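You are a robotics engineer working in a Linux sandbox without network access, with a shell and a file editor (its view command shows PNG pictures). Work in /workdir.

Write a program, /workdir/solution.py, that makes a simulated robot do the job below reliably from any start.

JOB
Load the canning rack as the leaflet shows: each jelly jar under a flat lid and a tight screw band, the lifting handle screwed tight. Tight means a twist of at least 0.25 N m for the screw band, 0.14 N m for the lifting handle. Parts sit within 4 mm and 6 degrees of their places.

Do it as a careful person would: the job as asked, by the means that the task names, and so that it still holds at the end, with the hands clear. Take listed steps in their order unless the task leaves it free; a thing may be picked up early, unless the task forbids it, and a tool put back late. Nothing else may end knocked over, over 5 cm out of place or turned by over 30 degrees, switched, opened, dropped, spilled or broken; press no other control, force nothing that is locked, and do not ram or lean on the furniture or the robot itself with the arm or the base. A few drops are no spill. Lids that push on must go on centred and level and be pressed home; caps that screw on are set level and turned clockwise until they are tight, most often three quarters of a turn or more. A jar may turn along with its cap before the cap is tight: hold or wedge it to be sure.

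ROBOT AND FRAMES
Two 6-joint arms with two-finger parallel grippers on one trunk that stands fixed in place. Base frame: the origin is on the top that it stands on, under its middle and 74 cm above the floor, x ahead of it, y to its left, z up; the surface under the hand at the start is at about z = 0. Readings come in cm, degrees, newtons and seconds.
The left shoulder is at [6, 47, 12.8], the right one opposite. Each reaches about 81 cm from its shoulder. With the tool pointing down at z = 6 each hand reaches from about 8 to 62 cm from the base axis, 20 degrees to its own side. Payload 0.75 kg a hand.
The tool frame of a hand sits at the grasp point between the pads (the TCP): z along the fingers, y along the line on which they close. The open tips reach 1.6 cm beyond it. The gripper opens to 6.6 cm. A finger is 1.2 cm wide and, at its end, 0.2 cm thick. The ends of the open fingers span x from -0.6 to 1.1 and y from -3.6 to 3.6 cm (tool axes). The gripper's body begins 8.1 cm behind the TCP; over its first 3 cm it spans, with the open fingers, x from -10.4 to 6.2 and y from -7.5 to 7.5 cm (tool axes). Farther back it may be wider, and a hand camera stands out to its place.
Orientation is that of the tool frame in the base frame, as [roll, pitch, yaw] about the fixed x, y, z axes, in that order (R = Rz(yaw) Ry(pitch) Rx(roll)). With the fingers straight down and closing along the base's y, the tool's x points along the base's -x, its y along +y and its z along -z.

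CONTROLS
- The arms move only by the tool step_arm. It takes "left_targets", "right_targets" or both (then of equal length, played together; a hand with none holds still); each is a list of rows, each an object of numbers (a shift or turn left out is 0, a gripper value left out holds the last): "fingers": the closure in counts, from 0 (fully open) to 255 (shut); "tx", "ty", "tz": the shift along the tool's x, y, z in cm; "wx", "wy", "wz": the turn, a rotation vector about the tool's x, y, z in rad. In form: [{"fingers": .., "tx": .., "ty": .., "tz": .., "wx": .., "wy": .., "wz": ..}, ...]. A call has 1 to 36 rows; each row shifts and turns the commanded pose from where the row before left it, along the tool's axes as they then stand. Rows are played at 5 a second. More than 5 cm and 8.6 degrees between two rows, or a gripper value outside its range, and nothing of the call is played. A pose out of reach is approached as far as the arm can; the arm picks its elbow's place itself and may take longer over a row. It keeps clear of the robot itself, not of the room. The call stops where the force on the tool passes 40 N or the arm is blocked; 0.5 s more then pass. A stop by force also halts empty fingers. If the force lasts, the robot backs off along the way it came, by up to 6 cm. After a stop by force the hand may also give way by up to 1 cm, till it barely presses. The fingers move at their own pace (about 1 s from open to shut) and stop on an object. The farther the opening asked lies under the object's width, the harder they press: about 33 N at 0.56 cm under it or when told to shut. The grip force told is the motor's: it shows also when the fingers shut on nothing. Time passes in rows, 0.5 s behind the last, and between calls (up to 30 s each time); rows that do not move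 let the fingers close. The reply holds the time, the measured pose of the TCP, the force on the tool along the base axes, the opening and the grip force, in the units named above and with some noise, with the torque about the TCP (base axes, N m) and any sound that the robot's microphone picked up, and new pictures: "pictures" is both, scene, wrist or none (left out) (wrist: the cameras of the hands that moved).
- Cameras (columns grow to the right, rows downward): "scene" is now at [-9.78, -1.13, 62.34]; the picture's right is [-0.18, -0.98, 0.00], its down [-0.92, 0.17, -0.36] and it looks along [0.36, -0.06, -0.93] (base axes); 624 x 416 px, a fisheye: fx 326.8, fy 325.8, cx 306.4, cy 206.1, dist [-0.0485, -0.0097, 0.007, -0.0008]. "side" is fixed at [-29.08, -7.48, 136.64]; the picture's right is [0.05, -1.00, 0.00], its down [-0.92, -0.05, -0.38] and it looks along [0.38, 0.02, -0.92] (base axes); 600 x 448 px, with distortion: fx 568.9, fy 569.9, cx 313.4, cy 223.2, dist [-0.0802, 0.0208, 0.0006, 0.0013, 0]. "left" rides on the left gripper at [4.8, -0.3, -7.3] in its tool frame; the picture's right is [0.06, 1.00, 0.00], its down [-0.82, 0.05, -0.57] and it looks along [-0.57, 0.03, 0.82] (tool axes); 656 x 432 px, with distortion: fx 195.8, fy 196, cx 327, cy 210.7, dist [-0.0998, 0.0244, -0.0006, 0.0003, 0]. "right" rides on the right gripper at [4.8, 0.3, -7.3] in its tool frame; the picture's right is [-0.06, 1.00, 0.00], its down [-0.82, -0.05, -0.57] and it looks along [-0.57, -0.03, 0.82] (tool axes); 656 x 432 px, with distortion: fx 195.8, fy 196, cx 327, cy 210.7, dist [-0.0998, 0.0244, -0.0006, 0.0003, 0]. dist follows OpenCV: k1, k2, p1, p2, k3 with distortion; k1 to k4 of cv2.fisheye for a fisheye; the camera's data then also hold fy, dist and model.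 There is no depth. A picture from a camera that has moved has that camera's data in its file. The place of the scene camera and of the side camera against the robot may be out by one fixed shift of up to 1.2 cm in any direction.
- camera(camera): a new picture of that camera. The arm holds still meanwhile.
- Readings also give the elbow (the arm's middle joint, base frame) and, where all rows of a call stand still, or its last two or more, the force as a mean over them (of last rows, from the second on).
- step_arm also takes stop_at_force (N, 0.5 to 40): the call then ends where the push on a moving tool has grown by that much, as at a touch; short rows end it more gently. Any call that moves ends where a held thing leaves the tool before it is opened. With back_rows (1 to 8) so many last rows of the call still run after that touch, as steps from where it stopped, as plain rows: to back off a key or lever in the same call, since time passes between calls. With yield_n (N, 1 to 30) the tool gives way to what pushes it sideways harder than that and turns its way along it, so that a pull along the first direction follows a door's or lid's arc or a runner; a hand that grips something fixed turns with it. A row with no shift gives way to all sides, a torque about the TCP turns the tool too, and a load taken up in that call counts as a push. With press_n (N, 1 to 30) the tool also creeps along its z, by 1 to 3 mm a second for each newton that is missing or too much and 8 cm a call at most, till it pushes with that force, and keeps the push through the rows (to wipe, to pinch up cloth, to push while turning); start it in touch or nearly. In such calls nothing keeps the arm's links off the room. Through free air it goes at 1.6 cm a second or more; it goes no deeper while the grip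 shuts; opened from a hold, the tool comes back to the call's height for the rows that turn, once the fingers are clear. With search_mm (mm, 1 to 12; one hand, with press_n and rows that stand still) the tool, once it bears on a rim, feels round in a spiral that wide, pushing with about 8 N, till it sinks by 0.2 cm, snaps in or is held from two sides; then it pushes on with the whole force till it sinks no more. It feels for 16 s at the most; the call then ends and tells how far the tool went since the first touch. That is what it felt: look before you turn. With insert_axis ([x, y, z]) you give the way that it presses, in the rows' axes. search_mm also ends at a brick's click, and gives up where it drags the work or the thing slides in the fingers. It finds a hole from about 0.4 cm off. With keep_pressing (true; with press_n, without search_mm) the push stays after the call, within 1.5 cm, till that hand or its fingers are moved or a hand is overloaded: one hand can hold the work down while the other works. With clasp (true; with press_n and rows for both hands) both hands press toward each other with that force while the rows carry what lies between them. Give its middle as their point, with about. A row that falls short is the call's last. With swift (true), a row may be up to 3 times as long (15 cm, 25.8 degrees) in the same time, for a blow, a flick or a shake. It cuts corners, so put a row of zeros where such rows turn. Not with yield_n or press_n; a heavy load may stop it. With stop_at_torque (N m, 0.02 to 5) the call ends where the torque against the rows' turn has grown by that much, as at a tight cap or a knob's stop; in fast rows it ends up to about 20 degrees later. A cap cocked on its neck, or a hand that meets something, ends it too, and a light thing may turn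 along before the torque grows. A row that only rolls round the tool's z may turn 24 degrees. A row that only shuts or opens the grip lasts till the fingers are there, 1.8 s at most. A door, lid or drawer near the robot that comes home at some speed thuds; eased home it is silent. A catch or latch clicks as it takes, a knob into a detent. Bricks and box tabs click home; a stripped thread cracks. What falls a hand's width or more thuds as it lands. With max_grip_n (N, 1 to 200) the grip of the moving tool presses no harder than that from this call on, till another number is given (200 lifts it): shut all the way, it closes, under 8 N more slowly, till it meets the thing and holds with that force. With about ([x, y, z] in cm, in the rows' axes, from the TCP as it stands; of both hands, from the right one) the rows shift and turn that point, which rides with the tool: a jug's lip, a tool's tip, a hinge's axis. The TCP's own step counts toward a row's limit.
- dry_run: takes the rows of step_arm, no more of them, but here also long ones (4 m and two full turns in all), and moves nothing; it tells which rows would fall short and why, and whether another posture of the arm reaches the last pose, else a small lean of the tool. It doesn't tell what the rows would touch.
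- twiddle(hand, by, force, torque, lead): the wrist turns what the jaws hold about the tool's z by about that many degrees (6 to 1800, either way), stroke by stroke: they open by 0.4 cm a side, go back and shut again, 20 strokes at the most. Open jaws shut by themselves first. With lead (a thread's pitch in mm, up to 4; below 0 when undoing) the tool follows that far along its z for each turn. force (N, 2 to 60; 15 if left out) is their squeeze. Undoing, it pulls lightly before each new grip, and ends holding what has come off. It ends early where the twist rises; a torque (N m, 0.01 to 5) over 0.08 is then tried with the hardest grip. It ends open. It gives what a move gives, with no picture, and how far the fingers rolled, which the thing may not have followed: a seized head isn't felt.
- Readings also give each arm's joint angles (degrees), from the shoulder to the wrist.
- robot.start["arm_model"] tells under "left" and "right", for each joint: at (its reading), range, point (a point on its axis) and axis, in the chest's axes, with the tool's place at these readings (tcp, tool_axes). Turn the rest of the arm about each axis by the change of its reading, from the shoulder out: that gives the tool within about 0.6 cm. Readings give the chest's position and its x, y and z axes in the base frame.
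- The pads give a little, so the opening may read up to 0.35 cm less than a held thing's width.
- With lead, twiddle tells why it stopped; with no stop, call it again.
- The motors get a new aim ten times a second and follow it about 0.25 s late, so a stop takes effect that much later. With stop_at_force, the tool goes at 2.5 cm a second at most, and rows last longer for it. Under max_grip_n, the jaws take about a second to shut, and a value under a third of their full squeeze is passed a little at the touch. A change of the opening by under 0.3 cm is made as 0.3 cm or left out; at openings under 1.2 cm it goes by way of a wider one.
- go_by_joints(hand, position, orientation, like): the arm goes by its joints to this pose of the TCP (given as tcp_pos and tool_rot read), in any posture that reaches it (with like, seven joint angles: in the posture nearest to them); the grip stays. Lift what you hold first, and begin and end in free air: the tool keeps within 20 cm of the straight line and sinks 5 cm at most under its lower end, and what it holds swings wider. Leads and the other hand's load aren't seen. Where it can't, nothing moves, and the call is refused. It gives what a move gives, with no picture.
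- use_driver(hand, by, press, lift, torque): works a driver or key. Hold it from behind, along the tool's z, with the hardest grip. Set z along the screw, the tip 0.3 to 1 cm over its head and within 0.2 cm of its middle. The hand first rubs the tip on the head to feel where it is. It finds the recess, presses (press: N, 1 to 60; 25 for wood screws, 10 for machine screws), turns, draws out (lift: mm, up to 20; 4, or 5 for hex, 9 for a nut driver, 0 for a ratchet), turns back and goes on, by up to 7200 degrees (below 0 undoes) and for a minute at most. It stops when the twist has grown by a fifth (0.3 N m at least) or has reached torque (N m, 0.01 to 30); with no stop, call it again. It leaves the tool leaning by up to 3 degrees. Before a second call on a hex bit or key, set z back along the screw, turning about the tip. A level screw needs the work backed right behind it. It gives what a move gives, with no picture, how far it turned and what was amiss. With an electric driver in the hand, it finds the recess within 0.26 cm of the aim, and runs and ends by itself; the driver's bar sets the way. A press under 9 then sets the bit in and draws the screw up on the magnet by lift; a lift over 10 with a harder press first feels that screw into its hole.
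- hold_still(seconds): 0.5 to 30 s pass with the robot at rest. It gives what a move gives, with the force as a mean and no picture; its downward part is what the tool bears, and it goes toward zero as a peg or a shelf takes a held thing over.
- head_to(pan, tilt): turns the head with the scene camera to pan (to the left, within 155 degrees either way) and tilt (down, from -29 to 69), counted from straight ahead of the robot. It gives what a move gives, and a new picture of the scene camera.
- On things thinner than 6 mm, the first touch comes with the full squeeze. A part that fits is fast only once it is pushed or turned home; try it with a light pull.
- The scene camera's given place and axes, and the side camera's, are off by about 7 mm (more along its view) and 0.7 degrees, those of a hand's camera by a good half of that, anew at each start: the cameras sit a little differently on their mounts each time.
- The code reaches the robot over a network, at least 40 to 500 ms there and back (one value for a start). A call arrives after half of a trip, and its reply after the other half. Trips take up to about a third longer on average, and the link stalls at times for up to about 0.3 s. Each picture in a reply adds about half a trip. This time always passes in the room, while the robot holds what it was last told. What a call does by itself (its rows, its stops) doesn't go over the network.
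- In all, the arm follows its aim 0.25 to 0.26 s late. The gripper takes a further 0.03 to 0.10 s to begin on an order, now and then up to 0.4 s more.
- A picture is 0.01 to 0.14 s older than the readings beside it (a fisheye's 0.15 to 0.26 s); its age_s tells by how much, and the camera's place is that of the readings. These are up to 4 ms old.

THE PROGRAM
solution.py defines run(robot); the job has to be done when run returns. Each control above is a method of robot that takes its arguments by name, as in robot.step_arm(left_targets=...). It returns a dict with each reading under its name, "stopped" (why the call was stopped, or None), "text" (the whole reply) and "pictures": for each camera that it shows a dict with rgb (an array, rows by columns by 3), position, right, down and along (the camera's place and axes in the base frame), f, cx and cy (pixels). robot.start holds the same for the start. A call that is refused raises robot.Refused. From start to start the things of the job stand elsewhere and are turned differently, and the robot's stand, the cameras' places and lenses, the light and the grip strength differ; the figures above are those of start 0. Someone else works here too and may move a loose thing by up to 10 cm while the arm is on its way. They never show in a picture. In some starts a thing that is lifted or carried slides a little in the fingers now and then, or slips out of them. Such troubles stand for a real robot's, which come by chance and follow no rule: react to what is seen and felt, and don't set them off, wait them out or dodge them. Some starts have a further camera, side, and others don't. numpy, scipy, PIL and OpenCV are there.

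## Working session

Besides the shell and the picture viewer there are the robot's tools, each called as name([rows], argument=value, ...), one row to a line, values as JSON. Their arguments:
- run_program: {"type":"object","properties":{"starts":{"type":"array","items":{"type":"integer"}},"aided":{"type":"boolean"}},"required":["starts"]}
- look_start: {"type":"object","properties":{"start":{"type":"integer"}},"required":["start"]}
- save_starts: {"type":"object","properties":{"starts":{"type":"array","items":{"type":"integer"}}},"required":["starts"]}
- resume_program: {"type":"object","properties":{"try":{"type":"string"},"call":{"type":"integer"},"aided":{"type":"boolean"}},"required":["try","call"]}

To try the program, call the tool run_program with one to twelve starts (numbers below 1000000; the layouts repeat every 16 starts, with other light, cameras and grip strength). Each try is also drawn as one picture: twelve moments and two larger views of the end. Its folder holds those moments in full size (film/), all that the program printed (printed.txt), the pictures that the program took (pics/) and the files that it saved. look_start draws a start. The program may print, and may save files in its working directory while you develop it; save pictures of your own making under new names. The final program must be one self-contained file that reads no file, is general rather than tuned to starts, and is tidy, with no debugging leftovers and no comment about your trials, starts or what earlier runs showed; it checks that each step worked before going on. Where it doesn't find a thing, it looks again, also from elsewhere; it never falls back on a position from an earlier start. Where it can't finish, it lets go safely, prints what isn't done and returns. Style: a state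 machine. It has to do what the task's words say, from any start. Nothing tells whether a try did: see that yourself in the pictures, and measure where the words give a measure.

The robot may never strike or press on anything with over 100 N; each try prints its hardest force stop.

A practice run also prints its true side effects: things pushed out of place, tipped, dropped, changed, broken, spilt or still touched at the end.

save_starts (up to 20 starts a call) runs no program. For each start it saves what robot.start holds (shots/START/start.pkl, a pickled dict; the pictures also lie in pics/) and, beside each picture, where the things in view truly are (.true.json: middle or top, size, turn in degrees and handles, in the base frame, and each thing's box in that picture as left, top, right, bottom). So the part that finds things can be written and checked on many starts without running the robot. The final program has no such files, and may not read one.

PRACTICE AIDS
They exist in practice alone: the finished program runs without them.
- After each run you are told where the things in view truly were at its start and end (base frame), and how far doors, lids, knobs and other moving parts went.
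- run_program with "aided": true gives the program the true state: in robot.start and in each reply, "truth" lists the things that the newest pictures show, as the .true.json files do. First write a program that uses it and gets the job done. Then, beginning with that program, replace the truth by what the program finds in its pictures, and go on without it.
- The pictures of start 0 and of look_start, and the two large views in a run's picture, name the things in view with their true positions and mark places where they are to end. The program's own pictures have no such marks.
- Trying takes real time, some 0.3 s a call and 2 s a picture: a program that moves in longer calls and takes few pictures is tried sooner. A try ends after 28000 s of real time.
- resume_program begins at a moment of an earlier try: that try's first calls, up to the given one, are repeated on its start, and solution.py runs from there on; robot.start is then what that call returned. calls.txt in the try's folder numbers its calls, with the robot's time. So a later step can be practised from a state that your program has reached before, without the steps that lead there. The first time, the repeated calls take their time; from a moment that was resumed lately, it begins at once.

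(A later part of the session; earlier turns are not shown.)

```bash
cd /workdir; cat src/a_geometry.py src/b_calib.py
```

```text
"""Loads a canning rack: four jars, four flat lids, four screw bands, then the lifting handle.

Lengths are in cm, angles in radians unless marked with DEG. The holes of the rack serve as a
calibration target, so that each arm learns where its hand truly is; every grasp and every
placement is then aimed with the hand camera.
"""
from collections import Counter, namedtuple
from functools import cached_property, lru_cache
from itertools import islice

import cv2
import numpy as np
from scipy import ndimage
from scipy.optimize import least_squares, linear_sum_assignment
from scipy.spatial import cKDTree
from scipy.spatial.transform import Rotation

DEG = np.pi / 180
UP = np.array([0.0, 0.0, 1.0])
CIRCLE = np.array([[np.cos(a), np.sin(a), 0.0] for a in np.arange(12) * np.pi / 6])

# The arms
UPPER_ARM, UPPER_BEND, FOREARM, HAND = np.hypot(30, 6), np.arctan2(6, 30), 30.0, 19.98
JOINT_LOW = np.array([-165, -95, 41, -160, 15, -170]) * DEG
JOINT_HIGH = np.array([165, 66, 172, 160, 121, 170]) * DEG
JOINT_PLAY = np.array([0.14, 0.90, 0.50, 0.18, 0.32, 0.10]) * DEG
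JOINT_SPRING = 260 / DEG  # of shoulder and elbow, in N cm for each radian
FULL_OPENING, TIP, PAD_X, PAD_Z = 6.6, 1.6, 0.27, 1.1

# The rack
HOLE_PITCH, PLATE_R, PLATE_Z = 1.2, 10.1, 0.7
CUP_OFFSET, CUP_R, CUP_Z = 4.6, 3.24, 2.85
STUD_Z = 3.4

# The parts: their places in the rack, their size, where the TCP stands over their underside and off
# their axis, and the width and force of the grip
Kind = namedtuple("Kind", "name places radius height grip offset width squeeze")
CUPS, STUD = (0, 1, 2, 3), 4
JAR = Kind("jar", CUPS, 2.8, 6.6, 5.3, PAD_X, 5.5, 200)
LID = Kind("lid", CUPS, 2.5, 0.45, 1.42, PAD_X, 4.85, 12)
BAND = Kind("band", CUPS, 2.85, 1.5, 2.0, 0.1, 5.55, 200)
HANDLE = Kind("handle", (STUD,), 1.5, 11.3, 10.6, 0.1, 2.85, 200)
LEAFLET_ORDER = (JAR, LID, BAND, HANDLE)
ROD_GRIP, ROD_WIDTH, ROD_OPENING, KNOB_Z, JELLY_Z = 6.8, 0.9, 3.6, 10.15, 6.3
BOARD_Z, LID_RESTS = 0.7, (0.0, 1.5)  # a lid rests on the table or on a peg of the board

# The edges that the parts show: of cylinders (radius, from, to), and arcs (radius, height, near side 1 or far side -1)
PROFILES = {JAR: ([], [(2.1, 6.6, 1), (2.17, 6.0, -1)]),
            LID: ([], [(2.5, 0.3, 0)]),
            BAND: ([(2.79, 0.0, 1.45)], [(2.0, 1.5, 0)]),
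            HANDLE: ([(1.48, 0.2, 0.7), (0.5, 0.7, 9.1), (1.43, 9.15, 10.98)], [])}

# The part of the table that is searched, and how the leaflet leans: how far behind its foot, how high
TABLE_LOW, TABLE_HIGH, WALL_Y = (-9, -68), (66, 68), 69
LEAFLET_SLOPE = ((1.5, 6), (3.5, 12), (5.5, 18), (7.5, 27))

# Heights of the parts' undersides in the rack: where they first touch, and where they end
TOUCH_Z = {JAR: PLATE_Z, LID: 7.1, BAND: 6.85, HANDLE: 2.5}
SEAT_Z = {JAR: PLATE_Z, LID: 7.1, BAND: 6.25, HANDLE: 2.0}

# Tightening a band: heights of the two grips, half the turning hand's sweep, and the twists to reach (N m)
HOLD_Z, TURN_Z, SWEEP = 4.2, 7.3, 8 * DEG
HOLDER_TWIST, TURNER_TWIST, HANDLE_TWIST = 0.33, 0.5, 0.27
LIGHT_PRESS, FIRM_PRESS = 5.0, 9.0
MAX_SWEEPS, MAX_HANDLE_STEPS = 30, 170
PATIENCE = 60  # states that may pass without progress

# Looks at the rack for calibration: how far short of it and aside, how high, turn and pitch in degrees
CALIBRATION_POSES = ((5, 0, 16, 0, 15), (2, -3, 13, 50, 15), (2, 3, 13, -50, 15), (12, 0, 12, 0, -15),
                     (0, 0, 17, 150, 0), (0, 0, 17, -150, 0), (8, 0, 20, 0, 20))


def rot_y(a):
    c, s = np.cos(a), np.sin(a)
    return np.array([[c, 0, s], [0, 1, 0], [-s, 0, c]])


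def rot_z(a):
    c, s = np.cos(a), np.sin(a)
    return np.array([[c, -s, 0], [s, c, 0], [0, 0, 1]])


def from_vector(v):
    return cv2.Rodrigues(np.asarray(v, float))[0]


def to_vector(R):
    return Rotation.from_matrix(R).as_rotvec()


def unit(v):
    return v / np.linalg.norm(v, axis=-1, keepdims=True)


def wrap(a, period=2 * np.pi):
    return (a + period / 2) % period - period / 2


def at_height(p, z):
    return np.array([p[0], p[1], z], float)


def towards(heading):
    return np.array([np.cos(heading), np.sin(heading), 0.0])


def heading_of(direction):
    return float(np.arctan2(direction[1], direction[0]))


def gap(a, b):
    """Distance between two points as seen from above."""
    return float(np.hypot(a[0] - b[0], a[1] - b[1]))


def lean(axis):
    """Angle between a direction and the vertical."""
    return float(np.arccos(np.clip(axis[2], -1, 1)))


def angle_between(R0, R1):
    return float(np.linalg.norm(to_vector(R0.T @ R1)))


def turn_onto(a, b):
    """The smallest rotation that takes direction a to direction b."""
    normal = np.cross(a, b)
    return from_vector(normal / (np.linalg.norm(normal) + 1e-12) * np.arctan2(np.linalg.norm(normal), a @ b))


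def facing(heading, pitch=0.0):
    """Fingers down, the hand camera looking towards heading; a pitch below 0 points them ahead."""
    return rot_z(heading) @ rot_y(pitch) @ np.diag([-1.0, 1.0, -1.0])


def forward(q, longer=(0.0, 0.0)):
    """Tool pose for joint angles q, measured from the shoulder."""
    waist = rot_z(q[0])
    forearm = waist @ rot_y(q[1] + q[2])
    R = forearm @ rot_z(q[3]) @ rot_y(q[4]) @ rot_z(q[5])
    elbow = (waist @ rot_y(q[1] + UPPER_BEND))[:, 2] * (UPPER_ARM + longer[0])
    return elbow + forearm[:, 2] * (FOREARM + longer[1]) + R[:, 2] * HAND, R


def inverse(p, R, longer=(0.0, 0.0)):
    """Joint angles for a tool pose measured from the shoulder; beyond reach the arm is stretched."""
    upper, fore = UPPER_ARM + longer[0], FOREARM + longer[1]
    wrist = p - R[:, 2] * HAND
    bend = np.arccos(np.clip((wrist @ wrist - upper ** 2 - fore ** 2) / (2 * upper * fore), -1, 1))
    rise = np.arctan2(np.hypot(*wrist[:2]), wrist[2]) - np.arctan2(fore * np.sin(bend), upper + fore * np.cos(bend))
    waist = np.arctan2(wrist[1], wrist[0])
    M = (rot_z(waist) @ rot_y(rise + bend)).T @ R
    return np.array([waist, rise - UPPER_BEND, bend + UPPER_BEND, np.arctan2(M[1, 2], M[0, 2]),
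                     np.arccos(np.clip(M[2, 2], -1, 1)), np.arctan2(M[2, 1], -M[2, 0])])


class Thing:
    """A part: the middle of its underside, its axis, and how clearly it was seen."""

    def __init__(self, kind, p, axis=UP):
        self.kind, self.p, self.axis = kind, np.array(p, float), np.array(axis, float)
        self.score, self.measured = 0.0, False

    @property
    def middle(self):
        return self.p + self.axis * self.kind.height / 2

    @property
    def upright(self):
        return lean(self.axis) < 25 * DEG

    def carried(self, p, R):
        """A thing given in the frame (p, R), as seen from outside."""
        return Thing(self.kind, p + R @ self.p, R @ self.axis)

    def relative(self, p, R):
        return Thing(self.kind, R.T @ (self.p - p), R.T @ self.axis)


class View:
    """A picture with its lens and the pose of its camera."""

    def __init__(self, picture):
        self.rgb = picture["rgb"].astype(np.float32)
        self.K = np.array([[picture["f"], 0, picture["cx"]],
                           [0, picture.get("fy", picture["f"]), picture["cy"]], [0, 0, 1.0]])
        self.fisheye = picture.get("model") == "fisheye"
        self.dist = np.array(picture.get("dist", np.zeros(5)), float)
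        self.p = np.array(picture["position"], float)
        u, _, vt = np.linalg.svd(np.array([picture["right"], picture["down"], picture["along"]], float).T)
        self.R = u @ vt
        self.blind = np.zeros(self.rgb.shape[:2], np.float32)

    @cached_property
    def colours(self):
        return Colours(self.rgb)

    def pixels(self, local):
        z = np.maximum(local[..., 2], 1e-2)
        x, y, k = local[..., 0] / z, local[..., 1] / z, self.dist
        r2 = x * x + y * y
        if self.fisheye:
            r = np.sqrt(r2) + 1e-12
            t = np.arctan(r)
            scale = t * (1 + t ** 2 * (k[0] + t ** 2 * (k[1] + t ** 2 * (k[2] + t ** 2 * k[3])))) / r
            u, v = x * scale, y * scale
        else:
            r2 = np.minimum(r2, 9.0)
            scale = 1 + r2 * (k[0] + r2 * (k[1] + r2 * k[4]))
            u = x * scale + 2 * k[2] * x * y + k[3] * (r2 + 2 * x * x)
            v = y * scale + k[2] * (r2 + 2 * y * y) + 2 * k[3] * x * y
        return np.stack([self.K[0, 0] * u + self.K[0, 2], self.K[1, 1] * v + self.K[1, 2]], -1)

    def project(self, points):
        return self.pixels((np.asarray(points, float) - self.p) @ self.R)

    @staticmethod
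    def sample(image, uv, outside=0):
        uv = np.clip(uv, -1e4, 1e4).astype(np.float32)
        grid = uv if uv.ndim == 3 else uv[None]
        values = cv2.remap(image, grid[..., 0], grid[..., 1], cv2.INTER_LINEAR,
                           borderMode=cv2.BORDER_CONSTANT, borderValue=outside)
        return values if uv.ndim == 3 else values[0]

    def sees(self, uv):
        return self.sample(self.blind, uv, outside=1) < 0.05

    def hide(self, points):
        """Marks what a convex body with these corners covers as blind."""
        points = points[unit(points - self.p) @ self.R[:, 2] > 0.15]
        if len(points) > 2:
            cv2.fillConvexPoly(self.blind, cv2.convexHull(np.clip(self.project(points), -3000, 3000).astype(np.int32)), 1.0)

    def shows(self, thing):
        around = thing.middle + thing.kind.radius * np.array([[1, 0, 0], [-1, 0, 0], [0, 1, 0], [0, -1, 0]])
        return bool(np.all(self.sees(self.project(around))))


class Plan:
    """A view redrawn from above on the level plane through centre."""

    def __init__(self, view, centre, half, step):
        half = np.broadcast_to(half, 2)
        self.view, self.step, self.z = view, step, centre[2]
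        self.origin = np.array(centre[:2]) - half
        x, y = np.meshgrid(*(self.origin[k] + np.arange(0, 2 * half[k], step) for k in (0, 1)), indexing="ij")
        self.xy = np.stack([x, y], -1)
        self.uv = view.project(np.dstack([x, y, np.full_like(x, self.z)]))
        self.seen = view.sees(self.uv)

    def draw(self, image):
        return self.view.sample(image, self.uv)

    def point(self, index):
        return at_height(self.origin + np.asarray(index) * self.step, self.z)


# ---------------------------------------------------------------- calibration

def strongest_edges(view, image, uv, normals, reach, signed=True):
    """Offsets along the normals, and strengths, of the steepest rise of image near each pixel."""
    steps = np.arange(-reach - 1, reach + 1.01, 0.5)
    lines = uv[:, None] + normals[:, None] * steps[:, None]
    beside = 1.3 * normals[:, None, ::-1] * [1, -1]
    profile = sum(view.sample(image, lines + side * beside) for side in (-1, 0, 1)) / 3
    slope = ndimage.gaussian_filter1d(profile, 1.4, axis=1, order=1, mode="nearest") * 2
    if not signed:
        slope = np.linalg.norm(slope.reshape(len(uv), len(steps), -1), axis=2)
    rows = np.arange(len(uv))
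    k = np.argmax(slope[:, 2:-2], axis=1) + 2
    before, peak, after = slope[rows, k - 1], slope[rows, k], slope[rows, k + 1]
    offset = steps[k] + 0.25 * (before - after) / np.minimum(before - 2 * peak + after, -1e-6)
    clear = view.sees(lines)
    valid = (peak >= before) & (peak >= after) & clear[rows, k - 2] & clear[rows, k + 2]
    return np.where(valid, offset, 0.0), np.where(valid, peak, 0.0)


def finger_edges(opening):
    """Points on the outline of the finger tips in the tool frame, and their directions."""
    points, directions = [], []
    for sign in (-1, 1):
        y = sign * (opening / 2 + 0.09)
        near, far = np.array([0.8, y, TIP]), np.array([-0.27, y, TIP + 0.02])
        outer, inner = np.array([0.2, 0.43 * sign, -1]), np.array([-0.31, 0.075 * sign, -1])
        for start, way, span, order in ((near, outer, (0.5, 2.2), -1), (near, far - near, (0.25, 0.75), 1),
                                        (far, inner, (0.5, 2.4), 1)):
            for t in np.linspace(*span, 10):
                points.append(start + way * t)
                directions.append(way * order * sign)
    return np.array(points), np.array(directions)


def finger_solids(opening):
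    """Corners of two convex pieces per finger that enclose it, in the tool frame."""
    pieces = (((-0.4, 0.95, 0.0, 0.3, 1.65), (-1.5, 1.7, 0.2, 2.2, -2.5), (-2.2, 1.0, 0.4, 2.5, -5.5)),
              ((-1.5, 1.8, 1.2, 4.5, -2.0), (-2.4, 1.9, 0.4, 5.5, -6.0)))
    return [np.array([[x, sign * (opening / 2 + y), z] for x0, x1, y0, y1, z in piece
                      for x in (x0, x1) for y in (y0, y1)]) for sign in (-1, 1) for piece in pieces]


def dark_spots(view, centre):
    """Places of the small dark spots on the plane of the rack's plate."""
    step = 0.06
    plan = Plan(view, at_height(centre, PLATE_Z), PLATE_R + 3, step)
    grey = plan.draw(view.rgb.mean(axis=2))
    core = cv2.GaussianBlur(grey, (0, 0), 0.1 / step)
    around = np.array([np.roll(core, np.round(0.45 / step * np.array([np.cos(a), np.sin(a)])).astype(int), (0, 1))
                       for a in np.arange(12) * np.pi / 6])
    depth = around.mean(axis=0) - core
    response = cv2.GaussianBlur(grey, (0, 0), 0.3 / step) - cv2.GaussianBlur(grey, (0, 0), 0.13 / step)
    peaks = ((response == ndimage.maximum_filter(response, 9)) & (around.min(axis=0) - core > 0.55 * depth)
             & (depth > np.maximum(0.14 * core, 5)) & ndimage.binary_erosion(plan.seen, iterations=4))
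    i, j = np.nonzero(peaks)
    shift = [0.5 * (a - b) / np.minimum(a - 2 * response[i, j] + b, -1e-6)
             for a, b in ((response[i - 1, j], response[i + 1, j]), (response[i, j - 1], response[i, j + 1]))]
    return plan.origin + np.c_[i + shift[0], j + shift[1]] * step


def grow_lattice(spots):
    """The spots that form a square lattice, their lattice indices and its turn."""
    tree = cKDTree(spots)
    pairs = tree.query_pairs(HOLE_PITCH * 1.2, output_type="ndarray")
    links = spots[pairs[:, 1]] - spots[pairs[:, 0]]
    links = links[np.linalg.norm(links, axis=1) > HOLE_PITCH * 0.8]
    turn = np.angle(np.exp(4j * np.arctan2(links[:, 1], links[:, 0])).sum()) / 4
    crowd = np.array([len(near) for near in tree.query_ball_point(spots, HOLE_PITCH * 1.7)])
    affine = np.c_[spots, np.ones(len(spots))]
    best, best_index = np.zeros(len(spots), bool), spots
    for seed in np.argsort(-crowd)[:6]:
        grid = (spots - spots[seed]) @ rot_z(turn)[:2, :2] / HOLE_PITCH
        distance = np.linalg.norm(grid, axis=1)
        for radius in (1.7, 2.5, 3.5, 5, 7, 10, 14, 25, 25):
            index = np.round(grid)
            fits = (distance < radius) & (np.linalg.norm(grid - index, axis=1) < 0.25)
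            if fits.sum() < 4:
                break
            H = cv2.findHomography(spots[fits], index[fits])[0] if fits.sum() >= 14 and radius > 3 else None
            if H is not None:
                grid = cv2.perspectiveTransform(spots[None], H)[0]
            else:
                grid = affine @ np.linalg.lstsq(affine[fits], index[fits], rcond=None)[0]
        fits = np.linalg.norm(grid - np.round(grid), axis=1) < 0.12
        if fits.sum() > best.sum():
            best, best_index = fits, np.round(grid)
    return spots[best], best_index[best], turn


def sight_rack(view, centre, turn):
    """Pose of the camera in the rack's frame with its covariance, from the holes; None if unsure."""
    spots = dark_spots(view, centre)
    if len(spots) < 18:
        return None
    spots, index, found = grow_lattice(spots)
    if len(spots) < 18:
        return None
    quarters = np.round((turn - found) / (np.pi / 2))
    found += quarters * np.pi / 2
    index = np.round(index @ rot_z(quarters * np.pi / 2)[:2, :2])
    expected = np.median(index - (spots - centre[:2]) @ rot_z(found)[:2, :2] / HOLE_PITCH, axis=0)
    choices = []
    for shift in np.ndindex(9, 9):
        middle = np.floor(expected) + np.array(shift) - 3.5
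        radius = np.linalg.norm(index - middle, axis=1)
        in_cup_wall = np.abs(np.linalg.norm(np.abs(index - middle) * HOLE_PITCH - CUP_OFFSET, axis=1) - CUP_R) < 0.2
        misfits = np.sum((radius > 7.9) | (radius < 1) | in_cup_wall)
        choices.append((misfits + 0.8 * np.linalg.norm(middle - expected), misfits, tuple(middle)))
    choices.sort()
    if choices[0][1] > 2 or choices[1][0] - choices[0][0] < 0.6:
        return None
    holes = np.c_[(index - choices[0][2]) * HOLE_PITCH, np.full(len(index), PLATE_Z)]
    uv = view.project(np.c_[spots, holes[:, 2]])
    p, R = rot_z(-found) @ (view.p - at_height(centre, 0)), rot_z(-found) @ view.R

    def misses(x):
        return (view.pixels((holes - p - x[:3]) @ from_vector(x[3:]) @ R) - uv).ravel()

    fit = least_squares(misses, np.zeros(6), loss="soft_l1", f_scale=0.3)
    fit = least_squares(misses, fit.x, loss="cauchy", f_scale=0.15)
    if np.median(np.abs(fit.fun)) > 0.3:
        return None
    return p + fit.x[:3], from_vector(fit.x[3:]) @ R, 0.15 ** 2 * np.linalg.inv(fit.jac.T @ fit.jac + 1e-6 * np.eye(6))


class Calibration:
    """How the two arms, their cameras and the rack truly stand, kept up by one Kalman filter."""

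    RACK = np.arange(38, 41)

    def __init__(self):
        self.x = np.zeros(41)
        self.P = np.diag(np.r_[ArmModel.SPREAD, ArmModel.SPREAD, 1.0, 1.0, 1.0] ** 2)

    @property
    def rack(self):
        return at_height(self.x[self.RACK], 0)

    @property
    def rack_turn(self):
        return self.x[self.RACK][2]

    def cup(self, number):
        return self.rack + rot_z(self.rack_turn + number * np.pi / 2) @ [CUP_OFFSET, CUP_OFFSET, PLATE_Z]

    def put_rack(self, centre):
        self.x[self.RACK[:2]] = centre[:2]
        self.P[self.RACK, :] = self.P[:, self.RACK] = 0
        self.loosen_rack(1.5, 30 * DEG)

    def loosen_rack(self, distance, angle):
        self.P[self.RACK, self.RACK] += np.array([distance, distance, angle]) ** 2

    def estimate(self, misses, noise, involved):
        """The state and covariance that explain a measurement, and how surprising it was."""
        x = self.x
        for _ in range(3):
            r = misses(x)
            H = np.zeros((len(r), len(x)))
            H[:, involved] = np.array([misses(x + step) - r for step in np.eye(len(x))[involved] * 1e-5]).T / 1e-5
            innovation, S = H @ (x - self.x) - r, H @ self.P @ H.T + noise
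            gain = np.linalg.solve(S, H @ self.P).T
            x = self.x + gain @ innovation
        P = self.P - gain @ S @ gain.T
        return x, (P + P.T) / 2, innovation @ np.linalg.solve(S, innovation)


class ArmModel:
    """One arm's part of the calibration: from joint readings to the true poses of tool and camera."""

    JOINTS, LONGER, BASE, BASE_TILT = slice(0, 6), slice(6, 8), slice(8, 11), slice(11, 13)
    MOUNT, MOUNT_TURN = slice(13, 16), slice(16, 19)
    SPREAD = np.r_[np.array([1.2, 0.6, 0.6, 2.5, 2.5, 3.5]) * DEG, 0.1, 0.1, 0.4, 0.2, 0.15, 0.2 * DEG, 0.2 * DEG,
                   0.4, 0.4, 0.4, np.full(3, 0.3 * DEG)]

    def __init__(self, calibration, number, shoulder, mount_p, mount_R):
        self.calibration, self.own = calibration, np.arange(19) + 19 * number
        self.shoulder, self.mount_p, self.mount_R = shoulder, mount_p, mount_R

    def state(self, x=None):
        return (self.calibration.x if x is None else x)[self.own]

    def tool(self, q, x=None):
        own = self.state(x)
        p, R = forward(q + own[self.JOINTS], own[self.LONGER])
        tilt = from_vector(np.r_[own[self.BASE_TILT], 0])
        return self.shoulder + own[self.BASE] + tilt @ p, tilt @ R

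    def joints(self, p, R):
        own = self.state()
        tilt = from_vector(np.r_[own[self.BASE_TILT], 0])
        return inverse(tilt.T @ (p - self.shoulder - own[self.BASE]), tilt.T @ R, own[self.LONGER]) - own[self.JOINTS]

    def mount(self, x=None):
        own = self.state(x)
        return self.mount_p + own[self.MOUNT], from_vector(own[self.MOUNT_TURN]) @ self.mount_R

    def camera(self, q, x=None):
        (p, R), (mount_p, mount_R) = self.tool(q, x), self.mount(x)
        return p + R @ mount_p, R @ mount_R

    def add_rack(self, q, sighting):
        """Learns from the camera's pose as seen against the rack; tells whether that made sense."""
        calibration = self.calibration
        seen_p, seen_R, noise = sighting

        def misses(x):
            (p, R), rack = self.camera(q, x), x[calibration.RACK]
            back = rot_z(-rack[2])
            return np.r_[back @ (p - at_height(rack, 0)) - seen_p, to_vector(back @ R @ seen_R.T)]

        noise = noise + np.diag(np.r_[np.full(3, 0.04), np.full(3, 0.08 * DEG)] ** 2)
        involved = np.r_[self.own, calibration.RACK]
        x, P, surprise = calibration.estimate(misses, noise, involved)
        if surprise > 25:
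            calibration.loosen_rack(2.0, 10 * DEG)
            x, P, surprise = calibration.estimate(misses, noise, involved)
        if surprise < 60:
            calibration.x, calibration.P = x, P
        return surprise < 60

    def add_fingers(self, views, opening):
        """Finds the camera's mount from the outline of the open fingers; tells whether it was clear."""
        calibration, view = self.calibration, views[0]
        view.blind[:] = 0
        bright = np.max([v.rgb[..., 1] for v in views], axis=0)
        image = np.minimum(bright, np.percentile(bright, 60))
        points, directions = finger_edges(opening)

        def outline(x, along=0.0):
            p, R = self.mount(x)
            return view.pixels((points + along * directions - p) @ R)

        x = calibration.x.copy()
        normals = unit(outline(x, 0.01) - outline(x)) @ np.array([[0, 1], [-1, 0]])
        smooth = cv2.GaussianBlur(image, (0, 0), 1.5)
        trials = np.stack(np.meshgrid(*[np.arange(-1.2, 1.21, 0.1)] * 3), -1).reshape(-1, 1, 3)
        p, R = self.mount()
        moved = view.pixels((points - p - trials) @ R)
        contrast = view.sample(smooth, moved + 2 * normals) - view.sample(smooth, moved - 2 * normals)
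        x[self.own[self.MOUNT]] += trials[np.argmax(contrast.sum(axis=1)), 0]
        for reach in (3, 2):
            uv = outline(x)
            offset, strength = strongest_edges(view, image, uv, normals, reach)
            good, target = strength > 0.3 * np.median(strength), uv + normals * offset[:, None]
            if good.sum() < 40:
                return False
            x, P, _ = calibration.estimate(lambda x: ((outline(x) - target) * normals).sum(axis=1)[good],
                                           0.4 ** 2 * np.eye(good.sum()), self.own[self.MOUNT.start:])
        if np.median(np.abs(offset[good])) > 0.5:
            return False
        calibration.x, calibration.P = x, P
        return True
```

```bash
cd /workdir; cat src/c_vision.py
```

```text
# ---------------------------------------------------------------- finding the parts

def ramp(value, low, high):
    return np.clip((value - low) / (high - low), 0, 1)


class Colours:
    """How much each pixel of a picture looks like each material, judged against the green of the table."""

    def __init__(self, rgb):
        log = np.log(cv2.GaussianBlur(rgb, (0, 0), 0.7) + 4)
        tones = np.dstack([log[..., 1], log[..., 0] - log[..., 1], log[..., 2] - log[..., 1]])
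        green = (tones[..., 1:].max(axis=2) < -0.03) & (tones[..., 1:].sum(axis=2) < -0.26) & (rgb[..., 1] > 50)
        light, red, blue = np.moveaxis(tones - np.median(tones[green] if green.any() else tones[0], axis=0), 2, 0)
        self.log = np.log(rgb + 25)
        grey = self.log.mean(axis=2, keepdims=True)
        self.sharp = 2 * (self.log - grey) + grey - cv2.GaussianBlur(grey, (0, 0), 1.8)[..., None]
        self.purple = ramp(np.minimum(red, blue), 0.35, 0.55)
        self.gold = ramp(-blue - 0.9 * np.maximum(red, 0), 0.0, 0.12) * ramp(red, 0.04, 0.14) * ramp(light, -1.9, -1.5)
        self.wood = ramp(red, 0.25, 0.35) * ramp(-blue, 0.05, 0.15) * (1 - self.gold)
        self.black = ramp(-light, 0.8, 1.4) * (1 - self.purple)
        self.metal = ramp(blue + 0.5 * red, 0.07, 0.14) * ramp(-red, -0.35, -0.25) * (1 - self.black)
        self.paper = self.metal * ramp(light, 0.0, 0.15)
        self.table = 1 - np.max([self.purple, self.gold, self.wood, self.black, self.metal], axis=0)


def ring_mean(plan, image, inner, outer):
    """The mean of an image over a ring round each point of a plan; what is unseen counts a little against it."""
    reach = int(outer / plan.step)
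    radius = np.hypot(*np.mgrid[-reach:reach + 1, -reach:reach + 1]) * plan.step
    ring = ((radius >= inner) & (radius <= outer)).astype(np.float32)
    seen = plan.seen.astype(np.float32)
    total, weight = (cv2.filter2D(layer, -1, ring / ring.sum(), borderType=cv2.BORDER_CONSTANT)
                     for layer in (plan.draw(image) * seen, seen))
    return total / np.maximum(weight, 0.65)


def summits(plan, score, least):
    """The places of a plan where score is highest for some way round, the best first."""
    score = cv2.GaussianBlur(score, (0, 0), 1.0)
    found = []
    tops = np.argwhere((score == ndimage.maximum_filter(score, 9)) & (score > least))
    for index in sorted(tops, key=lambda index: -score[tuple(index)]):
        if all(gap(plan.point(index), other) > 4 for other, _ in found):
            found.append((plan.point(index), float(score[tuple(index)])))
    return found


def find_rack(view):
    """The middle of the rack in a view of the whole table, or None."""
    plan, colours = Plan(view, np.array([32, 0, PLATE_Z]), np.array([36, 50]), 0.4), view.colours
    inside = ring_mean(plan, 1 - colours.table - colours.wood, 0, PLATE_R)
    around = ring_mean(plan, colours.table, PLATE_R + 0.6, PLATE_R + 2.2)
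    found = summits(plan, inside * around * np.all(np.abs(plan.xy - [32, 0]) < [20, 33], axis=2), 0.3)
    return at_height(found[0][0], 0) if found else None


def find_scenery(view, rack):
    """Upright cylinders (x, y, radius, top) over the lid board and the leaning leaflet."""
    plan = Plan(view, np.array([35, 0, 0.0]), np.array([45, 66]), 0.5)
    wood = ndimage.binary_opening(ring_mean(plan, view.colours.wood, 0, 1.0) > 0.4, iterations=2)
    columns = [(*point, 1.5, BOARD_Z) for point in plan.xy[::3, ::3][wood[::3, ::3]]]
    white = (plan.draw(view.colours.paper) > 0.5) & (np.linalg.norm(plan.xy - rack[:2], axis=2) > PLATE_R + 0.5)
    paper = cv2.morphologyEx(white.astype(np.uint8), cv2.MORPH_CLOSE, np.ones((5, 5), np.uint8))
    paper = ndimage.binary_fill_holes(np.pad(paper, ((0, 1), (0, 0)), constant_values=1))[:-1]
    paper = cv2.morphologyEx(paper.astype(np.uint8), cv2.MORPH_OPEN, np.ones((15, 15), np.uint8))
    foot = np.array([plan.xy[line.argmax(), k] for k, line in enumerate(paper.T) if line.any()]).reshape(-1, 2)
    foot = foot[(foot[:, 0] > 25) & (foot[:, 0] < 64) & (np.abs(foot[:, 1]) < 55)]
    if len(foot) > 30:
        slope = np.median((foot[20:, 0] - foot[:-20, 0]) / (foot[20:, 1] - foot[:-20, 1]))
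        offset = np.median(foot[:, 0] - slope * foot[:, 1])
        margin = np.abs(plan.xy[..., 0] - slope * plan.xy[..., 1] - offset - 1.5) < 1.5
        runs, _ = ndimage.label(ndimage.binary_closing((white & margin).any(axis=0), iterations=2))
        along = plan.xy[0, runs == np.argmax(np.bincount(runs, runs > 0)), 1]
        for y in np.linspace(along[0], along[-1], len(along) // 4 + 2):
            columns += [(offset + slope * y + back, y - slope * back, 1.8, top) for back, top in LEAFLET_SLOPE]
    return columns


def handle_score(view, knob, axes):
    """For each axis, how well a rod and a flange stand out from the table behind a knob."""
    along = np.r_[-3.0, -2.2, 0.3, 0.6, np.arange(1.2, 8.3, 0.5)][:, None]
    width = np.where(along < 1, 1.1, 0.35)
    points = knob + axes[:, None] * (along - KNOB_Z)
    aside = unit(np.cross(axes, knob - view.p))[:, None]
    log = view.colours.log
    left, right = (view.sample(log, view.project(points + side * aside * (width + 1.1))) for side in (-1, 1))
    middle = np.array([view.sample(log, view.project(points + side * aside * width)) for side in np.linspace(-1, 1, 5)])
    contrast = np.minimum(*(np.linalg.norm(middle - beside, axis=3) for beside in (left, right))).max(axis=0)
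    uv, colours = view.project(points), view.colours
    other = view.sample(colours.purple + colours.gold + colours.wood + colours.black, uv)
    fits = ramp(contrast - 0.3 * np.linalg.norm(left - right, axis=2), 0.06, 0.25) * (1 - np.minimum(other, 1)) * view.sees(uv)
    return fits[:, 2:].mean(axis=1) - 0.25 * fits[:, :2].mean(axis=1)


def find_handle(view, centre, half):
    """Likely poses of the handle, lying or standing, each with a score."""
    found = []
    for z, axes in ((HANDLE.radius, np.array([towards(a) for a in np.arange(0, 360, 2) * DEG])),
                    (KNOB_Z, unit(np.array([[x, y, 1] for x in (-0.03, 0, 0.03) for y in (-0.03, 0, 0.03)])))):
        plan = Plan(view, at_height(centre, z), half, 0.25)
        dark = ring_mean(plan, view.colours.black, 0, 1.35) - ring_mean(plan, view.colours.black, 2.0, 2.8)
        for knob, darkness in summits(plan, dark, 0.3)[:12]:
            scores = handle_score(view, knob, axes)
            axis = UP if z == KNOB_Z else axes[np.argmax(scores)]
            found.append((Thing(HANDLE, knob - KNOB_Z * axis, axis), float(scores.max() * np.sqrt(darkness))))
    return [(thing, score) for thing, score in found if score > 0.25]


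def find_things(view, centre, half):
    """What might be parts on the table round centre, roughly placed."""
    colours, found = view.colours, find_handle(view, centre, half)
    for kind, image, heights, top, inner, outer, least in ((JAR, colours.purple, [0], JELLY_Z, 0, 2.1, 0.1),
                                                           (BAND, colours.gold, [0], 1.2, 2.05, 2.8, 0.3),
                                                           (LID, colours.metal, LID_RESTS, 0.3, 0, 2.35, 0.2)):
        for z in heights:
            plan = Plan(view, at_height(centre, z + top), half, 0.25)
            beside = colours.metal + colours.black + colours.purple if kind is LID else image
            score = ring_mean(plan, image, inner, outer) - ring_mean(plan, beside, outer + 0.5, outer + 1.3)
            if kind is BAND:
                score -= 0.5 * ring_mean(plan, image, 0, 1.0)
            if kind is LID:
                wood = ring_mean(plan, colours.wood, 2.6, 4.5)
                score += (wood if z else 0.1 - wood) * 0.3 - 0.15 - ring_mean(plan, colours.purple, 0, 4)
            found += [(Thing(kind, at_height(point, z)), value) for point, value in summits(plan, score, least)]
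    for thing, score in found:
        thing.score = score
    return [thing for thing, _ in found if np.all(thing.middle[:2] > TABLE_LOW) and np.all(thing.middle[:2] < TABLE_HIGH)]


def distinct(things):
    """The clearest of parts that are found in the same place."""
    kept = []
    for thing in sorted(things, key=lambda thing: -thing.score):
        if all(gap(thing.middle, other.middle) > 3.5 for other in kept):
            kept.append(thing)
    return kept


# ---------------------------------------------------------------- measuring a part

def contour(thing, eye):
    """Points on the edges that a part shows to an eye, and the directions of those edges."""
    frame = turn_onto(UP, thing.axis)
    eye = frame.T @ (eye - thing.p)
    solids, arcs = PROFILES[thing.kind]
    distance, facing_eye = np.hypot(*eye[:2]), heading_of(eye)
    points, directions = [], []

    def circle(radius, z, side=0):
        angles = np.arange(0, 2 * np.pi, 0.28 / radius)
        angles = angles[side * (distance * np.cos(angles - facing_eye) - radius) >= 0]
        points.extend(radius * towards(a) + z * UP for a in angles)
        directions.extend(towards(a + np.pi / 2) for a in angles)

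    for radius, low, high in solids:
        circle(radius, low, 1 if eye[2] > low else -1)
        circle(radius, high, -1 if eye[2] > high else 1)
        for side in (-1, 1) if distance > radius else ():
            edge = radius * towards(facing_eye + side * np.arccos(radius / distance))
            heights = np.arange(low + 0.2, high, min(0.3 * np.linalg.norm(eye - [0, 0, high]) / distance, 2))
            points.extend(edge + z * UP for z in heights)
            directions.extend(UP for _ in heights)
    for arc in arcs:
        circle(*arc)
    points, directions = np.array(points), np.array(directions)
    if len(solids) > 1:
        rays = points[:, None] + unit(eye - points)[:, None] * np.geomspace(0.1, 12, 30)[:, None]
        off_axis, z = np.hypot(rays[..., 0], rays[..., 1]), rays[..., 2]
        shown = ~np.any([(off_axis < radius - 0.02) & (z > low) & (z < high) for radius, low, high in solids], axis=(0, 2))
        points, directions = points[shown], directions[shown]
    return thing.p + points @ frame.T, directions @ frame.T


def fit_outline(view, thing, freedoms):
    """Moves a part till its edges lie on those of the picture; None if too few of them do.

    Each freedom is a shift, a turn about the part's middle, and the amounts of it to try first.
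    """
    shifts, turns = (np.array([freedom[k] for freedom in freedoms], float) for k in (0, 1))
    image = view.colours.sharp
    smooth = cv2.GaussianBlur(image, (0, 0), 0.8)
    slopes = [cv2.Sobel(smooth, -1, *order, scale=1 / 8) * (view.blind < 0.5)[..., None] for order in ((1, 0), (0, 1))]

    def moved(points, x):
        return points + x @ shifts + (points - thing.middle) @ (from_vector(x @ turns) - np.eye(3)).T

    def posed(x):
        return Thing(thing.kind, moved(thing.p, x), from_vector(x @ turns) @ thing.axis)

    def edges():
        points, directions = contour(thing, view.p)
        uv = view.project(points)
        return points, uv, unit(view.project(points + 0.01 * directions) - uv) @ np.array([[0, 1], [-1, 0]])

    def support(uv, normals):
        dx, dy = (view.sample(slope, uv) for slope in slopes)
        across, along = dx * normals[:, :1] + dy * normals[:, 1:], dx * normals[:, 1:] - dy * normals[:, :1]
        return np.tanh(np.maximum(np.linalg.norm(across, axis=2) - 1.5 * np.linalg.norm(along, axis=2), 0) / 0.025)

    points, uv, normals = edges()
    trials = np.stack(np.meshgrid(*(freedom[2] for freedom in freedoms)), -1).reshape(-1, 1, len(freedoms))
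    uv = view.project(points + trials @ shifts + np.cross(trials @ turns, points - thing.middle))
    thing = posed(trials[np.argmax(support(uv, normals).sum(axis=1)), 0])
    for reach in (3, 2, 1.5):
        points, uv, normals = edges()
        offset, strength = strongest_edges(view, image, uv, normals, reach, signed=False)
        weight, target = np.tanh(strength / 0.025), uv + normals * offset[:, None]
        fit = least_squares(lambda x: np.r_[weight * ((view.project(moved(points, x)) - target) * normals).sum(axis=1), x],
                            np.zeros(len(freedoms)), loss="cauchy", f_scale=0.6)
        thing = posed(fit.x)
    points, uv, normals = edges()
    near = support(uv + normals * np.array([-1.0, 0.0, 1.0])[:, None, None], normals).max(axis=0)
    thing.score, thing.measured = near.sum() / max(view.sees(uv).sum(), 0.6 * len(uv)), True
    return thing if thing.score > 0.6 and has_colour(view, thing) else None


def has_colour(view, thing):
    """Whether the top of a lid or a band has the colour of its kind; the other parts are told by their shape."""
    colours = view.colours
    if thing.kind not in (LID, BAND):
        return True
    image, radii, least = ((colours.gold, (2.2, 2.6), 0.4) if thing.kind is BAND else
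                           (1 - colours.purple - colours.gold - colours.wood, (0.7, 1.5, 2.2), 0.88))
    disc = np.concatenate([radius * CIRCLE for radius in radii]) + (thing.kind.height - 0.2) * UP
    uv = view.project(thing.p + disc @ turn_onto(UP, thing.axis).T)
    return view.sample(image, uv)[view.sees(uv)].sum() > least * max(view.sees(uv).sum(), 6)


def measure(view, thing, free_height=False, spread=1.0):
    """A part on the table or in the rack, placed exactly by its edges; None if it isn't there."""
    none, steps = np.zeros(3), np.arange(-spread, spread + 0.01, 0.1)
    freedoms = [([1, 0, 0], none, steps), ([0, 1, 0], none, steps)]
    if not thing.upright:
        aside = np.cross(UP, thing.axis)
        freedoms = [(thing.axis, none, steps[::2]), (aside, none, steps), (none, UP / 5, np.arange(-0.6, 0.61, 0.12))]
    if free_height:
        ray = view.p - thing.p - thing.axis * thing.kind.height
        freedoms.append((ray / ray[2], none, [-0.6, -0.3, 0, 0.3, 0.6]))
    return fit_outline(view, thing, freedoms)


def locate(view, thing):
    """Measures a loose part; a lid is taken to rest at the height that suits its size and the wood round it."""
    def merit(lid):
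        wood = view.sample(view.colours.wood, view.project(lid.p + (LID.radius + 0.5) * CIRCLE))
        return lid.score + 0.15 * ((wood.mean() > 0.12) == (lid.p[2] > 0))

    if thing.kind is not LID:
        return measure(view, thing, spread=2.0)
    ray = thing.p - view.p
    lids = (measure(view, Thing(LID, thing.p + ray * (z - thing.p[2]) / ray[2]), spread=2.0) for z in LID_RESTS)
    return max(filter(None, lids), key=merit, default=None)


def measure_held(view, load, p, R):
    """A part in the fingers of a hand at pose (p, R), in the tool frame; as it was unless it clearly slid."""
    none, steps = np.zeros(3), np.arange(-0.8, 0.81, 0.1)
    freedoms = [(R[:, 0], none, steps), (R[:, 1] / 5, none, [0])]
    if load.kind is not LID:
        freedoms += [(R[:, 2], none, steps[::2]), (none, R[:, 1] / 5, steps[::2]), (none, R[:, 0] / 50, [0])]
    found = fit_outline(view, load.carried(p, R), freedoms)
    if found is None:
        return load
    found = found.relative(p, R)
    tilted = load.kind is HANDLE or load.kind is JAR and found.axis @ load.axis < np.cos(3 * DEG)
    axis = unit(found.axis * [1, 0, 1]) if tilted else load.axis
    shift = found.p + found.axis * load.kind.height - load.p - axis * load.kind.height
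    return Thing(load.kind, load.p + shift * [1, 0, 1] * ((np.abs(shift) > 0.17) | tilted), axis)
```

```bash
cd /workdir; cat src/d_arm.py
```

```text
# ---------------------------------------------------------------- one arm

class Trouble(Exception):
    """A step did not work out; it may be tried again."""


class Arm:
    """Moves one hand to true poses, making up for the play of its joints."""

    def __init__(self, robot, side, calibration):
        start = robot.start
        self.robot, self.side = robot, side
        self.sign = 1 if side == "left" else -1
        self.shoulder = np.array(start["chest position"]) + start["arm_model"][side]["point"][1]
        self.read(start)
        self.aim = self.q.copy()
        self.play, self.bias, self.sag = JOINT_PLAY.copy(), np.zeros(6), np.zeros(6)
        self.goal, self.load = self.q, None
        view = View(start["pictures"][side])
        p, R = forward(self.q)
        self.model = ArmModel(calibration, int(side == "right"), self.shoulder,
                              R.T @ (view.p - self.shoulder - p), R.T @ view.R)

    def read(self, reply):
        R = Rotation.from_euler("xyz", reply[self.side + "_tool_rot"], degrees=True).as_matrix()
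        self.q = inverse(reply[self.side + "_tcp_pos"] - self.shoulder, R)
        self.opening = reply[self.side + "_opening"]
        self.twist = reply[self.side + "_moment"][2]

    @property
    def p(self):
        return self.model.tool(self.q)[0]

    @property
    def R(self):
        return self.model.tool(self.q)[1]

    @property
    def heading(self):
        return heading_of(-self.R[:, 0])

    def bearing(self, p):
        return heading_of(p - self.shoulder)

    def polar(self, bearing, radius, z):
        return at_height(self.shoulder + radius * towards(bearing), z)

    def reaches(self, p, R):
        q = self.model.joints(p, R)
        return bool(np.all(q > JOINT_LOW) and np.all(q < JOINT_HIGH))

    def eased(self, p, R):
        """The orientation R, leant outwards as far as it takes to reach p."""
        across = towards(self.bearing(p) - np.pi / 2)
        for angle in np.arange(0, 30) * DEG:
            leant = from_vector(across * angle) @ R
            if self.model.joints(p, leant)[2] > JOINT_LOW[2]:
                return leant
        return R

    def send(self, rows, **options):
        try:
            reply = self.robot.step_arm(**{self.side + "_targets": rows}, **options)
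        except self.robot.Refused as refusal:
            raise Trouble(f"the {self.side} arm refused a move: {refusal}")
        self.read(reply)
        if reply["stopped"] or any("out of reach" in key for key in reply):
            self.aim = self.q.copy()
            raise Trouble(f"the {self.side} hand was stopped: {reply['stopped'] or 'out of reach'}")
        return reply

    def command(self, aims, rest=0, **options):
        """Plays joint aims, in as many rows as the limits ask for."""
        steps = [self.aim]
        for aim in aims:
            (p0, R0), (p1, R1) = forward(steps[-1]), forward(aim)
            turn = max(angle_between(R0, R1), abs(aim[5] - steps[-1][5]))
            most = 23 * DEG if np.array_equal(aim[:5], steps[-1][:5]) else 8.2 * DEG
            parts = np.ceil(max(np.linalg.norm(p1 - p0) / 4.5, turn / most, 1))
            steps.extend(np.linspace(steps[-1], aim, int(parts) + 1)[1:])
        steps += steps[-1:] * rest
        for first in range(0, len(steps) - 1, 36):
            poses = [forward(step) for step in steps[first:first + 37]]
            rows = [np.r_[R0.T @ (p1 - p0), to_vector(R0.T @ R1)] for (p0, R0), (p1, R1) in zip(poses, poses[1:])]
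            rows = [dict(zip(("tx", "ty", "tz", "wx", "wy", "wz"), row.round(6).tolist())) for row in rows]
            reply = self.send(rows, **options)
            self.aim = steps[first + len(rows)]
        return reply

    def follow(self, path, rest=0, free=True):
        """Follows joint angles, each aim leading its joint by the play; in free air it learns that play."""
        before, q, aim, way, aims = self.q, self.q, self.aim, np.zeros(6), []
        for target in path:
            moves = np.abs(target - q) > 0.05 * DEG
            way = np.where(moves, np.sign(target - q), way)
            q = np.where(moves, target, q)
            aim = np.where(moves, q + self.bias + way * self.play, aim)
            aims.append(aim)
        self.goal = q
        reply = self.command(aims, rest)
        if free:
            stuck = (self.q - before) / (q - before + 1e-9) < 0.3
            short = 0.7 * (q - self.q) * np.abs(way) + 0.15 * JOINT_PLAY * way * stuck
            play = np.clip(self.play + short * way / 2, 0.6 * JOINT_PLAY, 2 * JOINT_PLAY)
            self.bias, self.play = self.bias + short - way * (play - self.play), play
            self.sag = self.sag + 0.15 * (self.bias - self.sag) * np.abs(way)
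        return reply

    def line(self, p, R, step, start=None):
        """Joint angles along a straight line of the tool."""
        p0, R0 = self.model.tool(self.q if start is None else start)
        turn = to_vector(R @ R0.T)
        count = int(np.ceil(max(np.linalg.norm(p - p0) / step, np.linalg.norm(turn) / (5 * DEG), 1)))
        return [self.model.joints(p0 + t * (p - p0), from_vector(t * turn) @ R0)
                for t in np.arange(1, count + 1) / count]

    def arc(self, p, R, start=None):
        """Joint angles along a curve round the shoulder, the wrist turning evenly."""
        q0, q1 = self.q if start is None else start, self.model.joints(p, R)
        p0, R0 = self.model.tool(q0)
        ends = np.array([[self.bearing(end), gap(end, self.shoulder), end[2]] for end in (p0, p)])
        swing, roll = ends[1, 0] - ends[0, 0], q1[5] - q0[5]
        rest = to_vector((rot_z(swing) @ R0 @ rot_z(roll)).T @ R)
        turn = max(abs(swing - roll), abs(roll) / 1.5) + np.linalg.norm(rest)
        count = int(np.ceil(max(np.linalg.norm(p - p0) / 3.0, turn / (7.5 * DEG), 1)))
        path = []
        for t in np.arange(1, count + 1) / count:
            on_way = self.polar(*(ends[0] + t * (ends[1] - ends[0])))
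            turned = rot_z(t * swing) @ R0 @ rot_z(t * roll) @ from_vector(t * rest)
            path.append(self.model.joints(on_way, self.eased(on_way, turned)))
        return path

    def swing(self, p, R, start=None):
        """Joint angles of a way on which all joints turn evenly."""
        q0, q1 = self.q if start is None else start, self.model.joints(p, R)
        return list(np.linspace(q0, q1, int(np.max(np.abs(q1 - q0)) / (4 * DEG)) + 2)[1:])

    def move(self, p, R, step=1.5):
        self.follow(self.line(p, R, step))

    def trimmed(self, p, R, slack):
        """Joint angles for a pose; large joints within slack stay, and the wrist makes up for them."""
        q = self.model.joints(p, R)
        q[:3] = np.where(np.abs(q - self.q)[:3] < np.array(slack) * DEG, self.q[:3], q[:3])
        tcp, axes = self.model.tool(q)
        wrist = tcp - HAND * axes[:, 2]
        along = unit(p - wrist)
        return self.model.joints(wrist + HAND * along, turn_onto(R[:, 2], along) @ R)

    def settle(self, p, R, across=0.07, along=0.25):
        """Corrects the pose till the tool is within these distances of it, across and along the fingers."""
        for _ in range(8):
            miss = R.T @ (p - self.p)
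            if np.hypot(*miss[:2]) < across and abs(miss[2]) < along and angle_between(R, self.R) < 1.2 * DEG:
                return
            self.follow([self.trimmed(p, R, (0.25, along, 0.25))], rest=1)
        if np.linalg.norm(p - self.p) > 0.8:
            raise Trouble(f"the {self.side} hand does not get to {np.round(p, 1)}")

    def creep(self, p, R, way, step):
        """Goes along way to p a short step at a time, till it meets something; tells how much is left."""
        learnt, stalls, left = (self.bias, self.play, self.sag), 0, (p - self.p) @ way
        while left > 0.12 and stalls < 3:
            asked = left / np.ceil(left / step)
            self.follow([self.trimmed(p - (left - asked) * way, R, (0.2, 0, 0.12))], rest=1)
            left, gain = (p - self.p) @ way, left - (p - self.p) @ way
            learnt, stalls = ((self.bias, self.play, self.sag), 0) if gain > 0.4 * asked else (learnt, stalls + 1)
        self.bias, self.play, self.sag = learnt
        return left

    def screw(self, axis, roll, force):
        """Rolls the wrist to an angle over an upright axis, pressing down by the springs of shoulder and elbow."""
        q = self.model.joints(at_height(axis, self.p[2]), facing(self.heading))
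        levers = gap(axis, self.shoulder) - np.array([0, UPPER_ARM * np.sin(q[1] + UPPER_BEND)])
        aim = (q + self.bias)[:5]
        aim[1:3] += force * levers / JOINT_SPRING + [self.play[1], 0]
        self.command([np.r_[aim, self.aim[5]], np.r_[aim, roll]], rest=1)

    def roll_to(self, angle):
        self.command([np.r_[self.aim[:5], angle]], rest=1)

    def relax(self):
        """Aims each joint at the middle of its play, so that it neither pushes nor drifts."""
        self.command([self.q + (self.bias + 2 * self.sag) / 3])

    def set_fingers(self, opening, **options):
        counts = float(np.clip(255 * (1 - opening / FULL_OPENING), 0, 255))
        self.send([{"fingers": counts}, {"fingers": counts}], **options)

    def close_on(self, kind, width):
        self.relax()
        self.set_fingers(0, max_grip_n=kind.squeeze)
        if abs(self.opening - width) > 0.35:
            raise Trouble(f"the fingers did not get the {kind.name}")

    def release(self, opening=FULL_OPENING):
        self.relax()
        self.load = None
        self.set_fingers(opening, max_grip_n=200)

    def still_holds(self):
        width = self.load.kind.width if lean(-self.load.axis) < 45 * DEG else ROD_WIDTH
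        return abs(self.opening - width) < 0.45

    def look(self):
        """A picture of the hand camera in its true pose, the fingers marked as blind."""
        reply = self.send([{"tz": 0.0}], pictures="wrist")
        view = View(reply["pictures"].get(self.side) or self.robot.camera(camera=self.side)["pictures"][self.side])
        view.p, view.R = self.model.camera(self.q)
        p, R = self.model.mount()
        for solid in finger_solids(self.opening):
            corners = np.clip(view.pixels((solid - p) @ R), -3000, 3000).astype(np.int32)
            cv2.fillConvexPoly(view.blind, cv2.convexHull(corners), 1.0)
        return view

    def check_rack(self, view):
        """Learns from the holes of the rack in a fresh view; tells whether they were seen."""
        calibration = self.model.calibration
        sighting = sight_rack(view, calibration.rack, calibration.rack_turn)
        good = sighting is not None and self.model.add_rack(self.q, sighting)
        view.p, view.R = self.model.camera(self.q)
        return good
```

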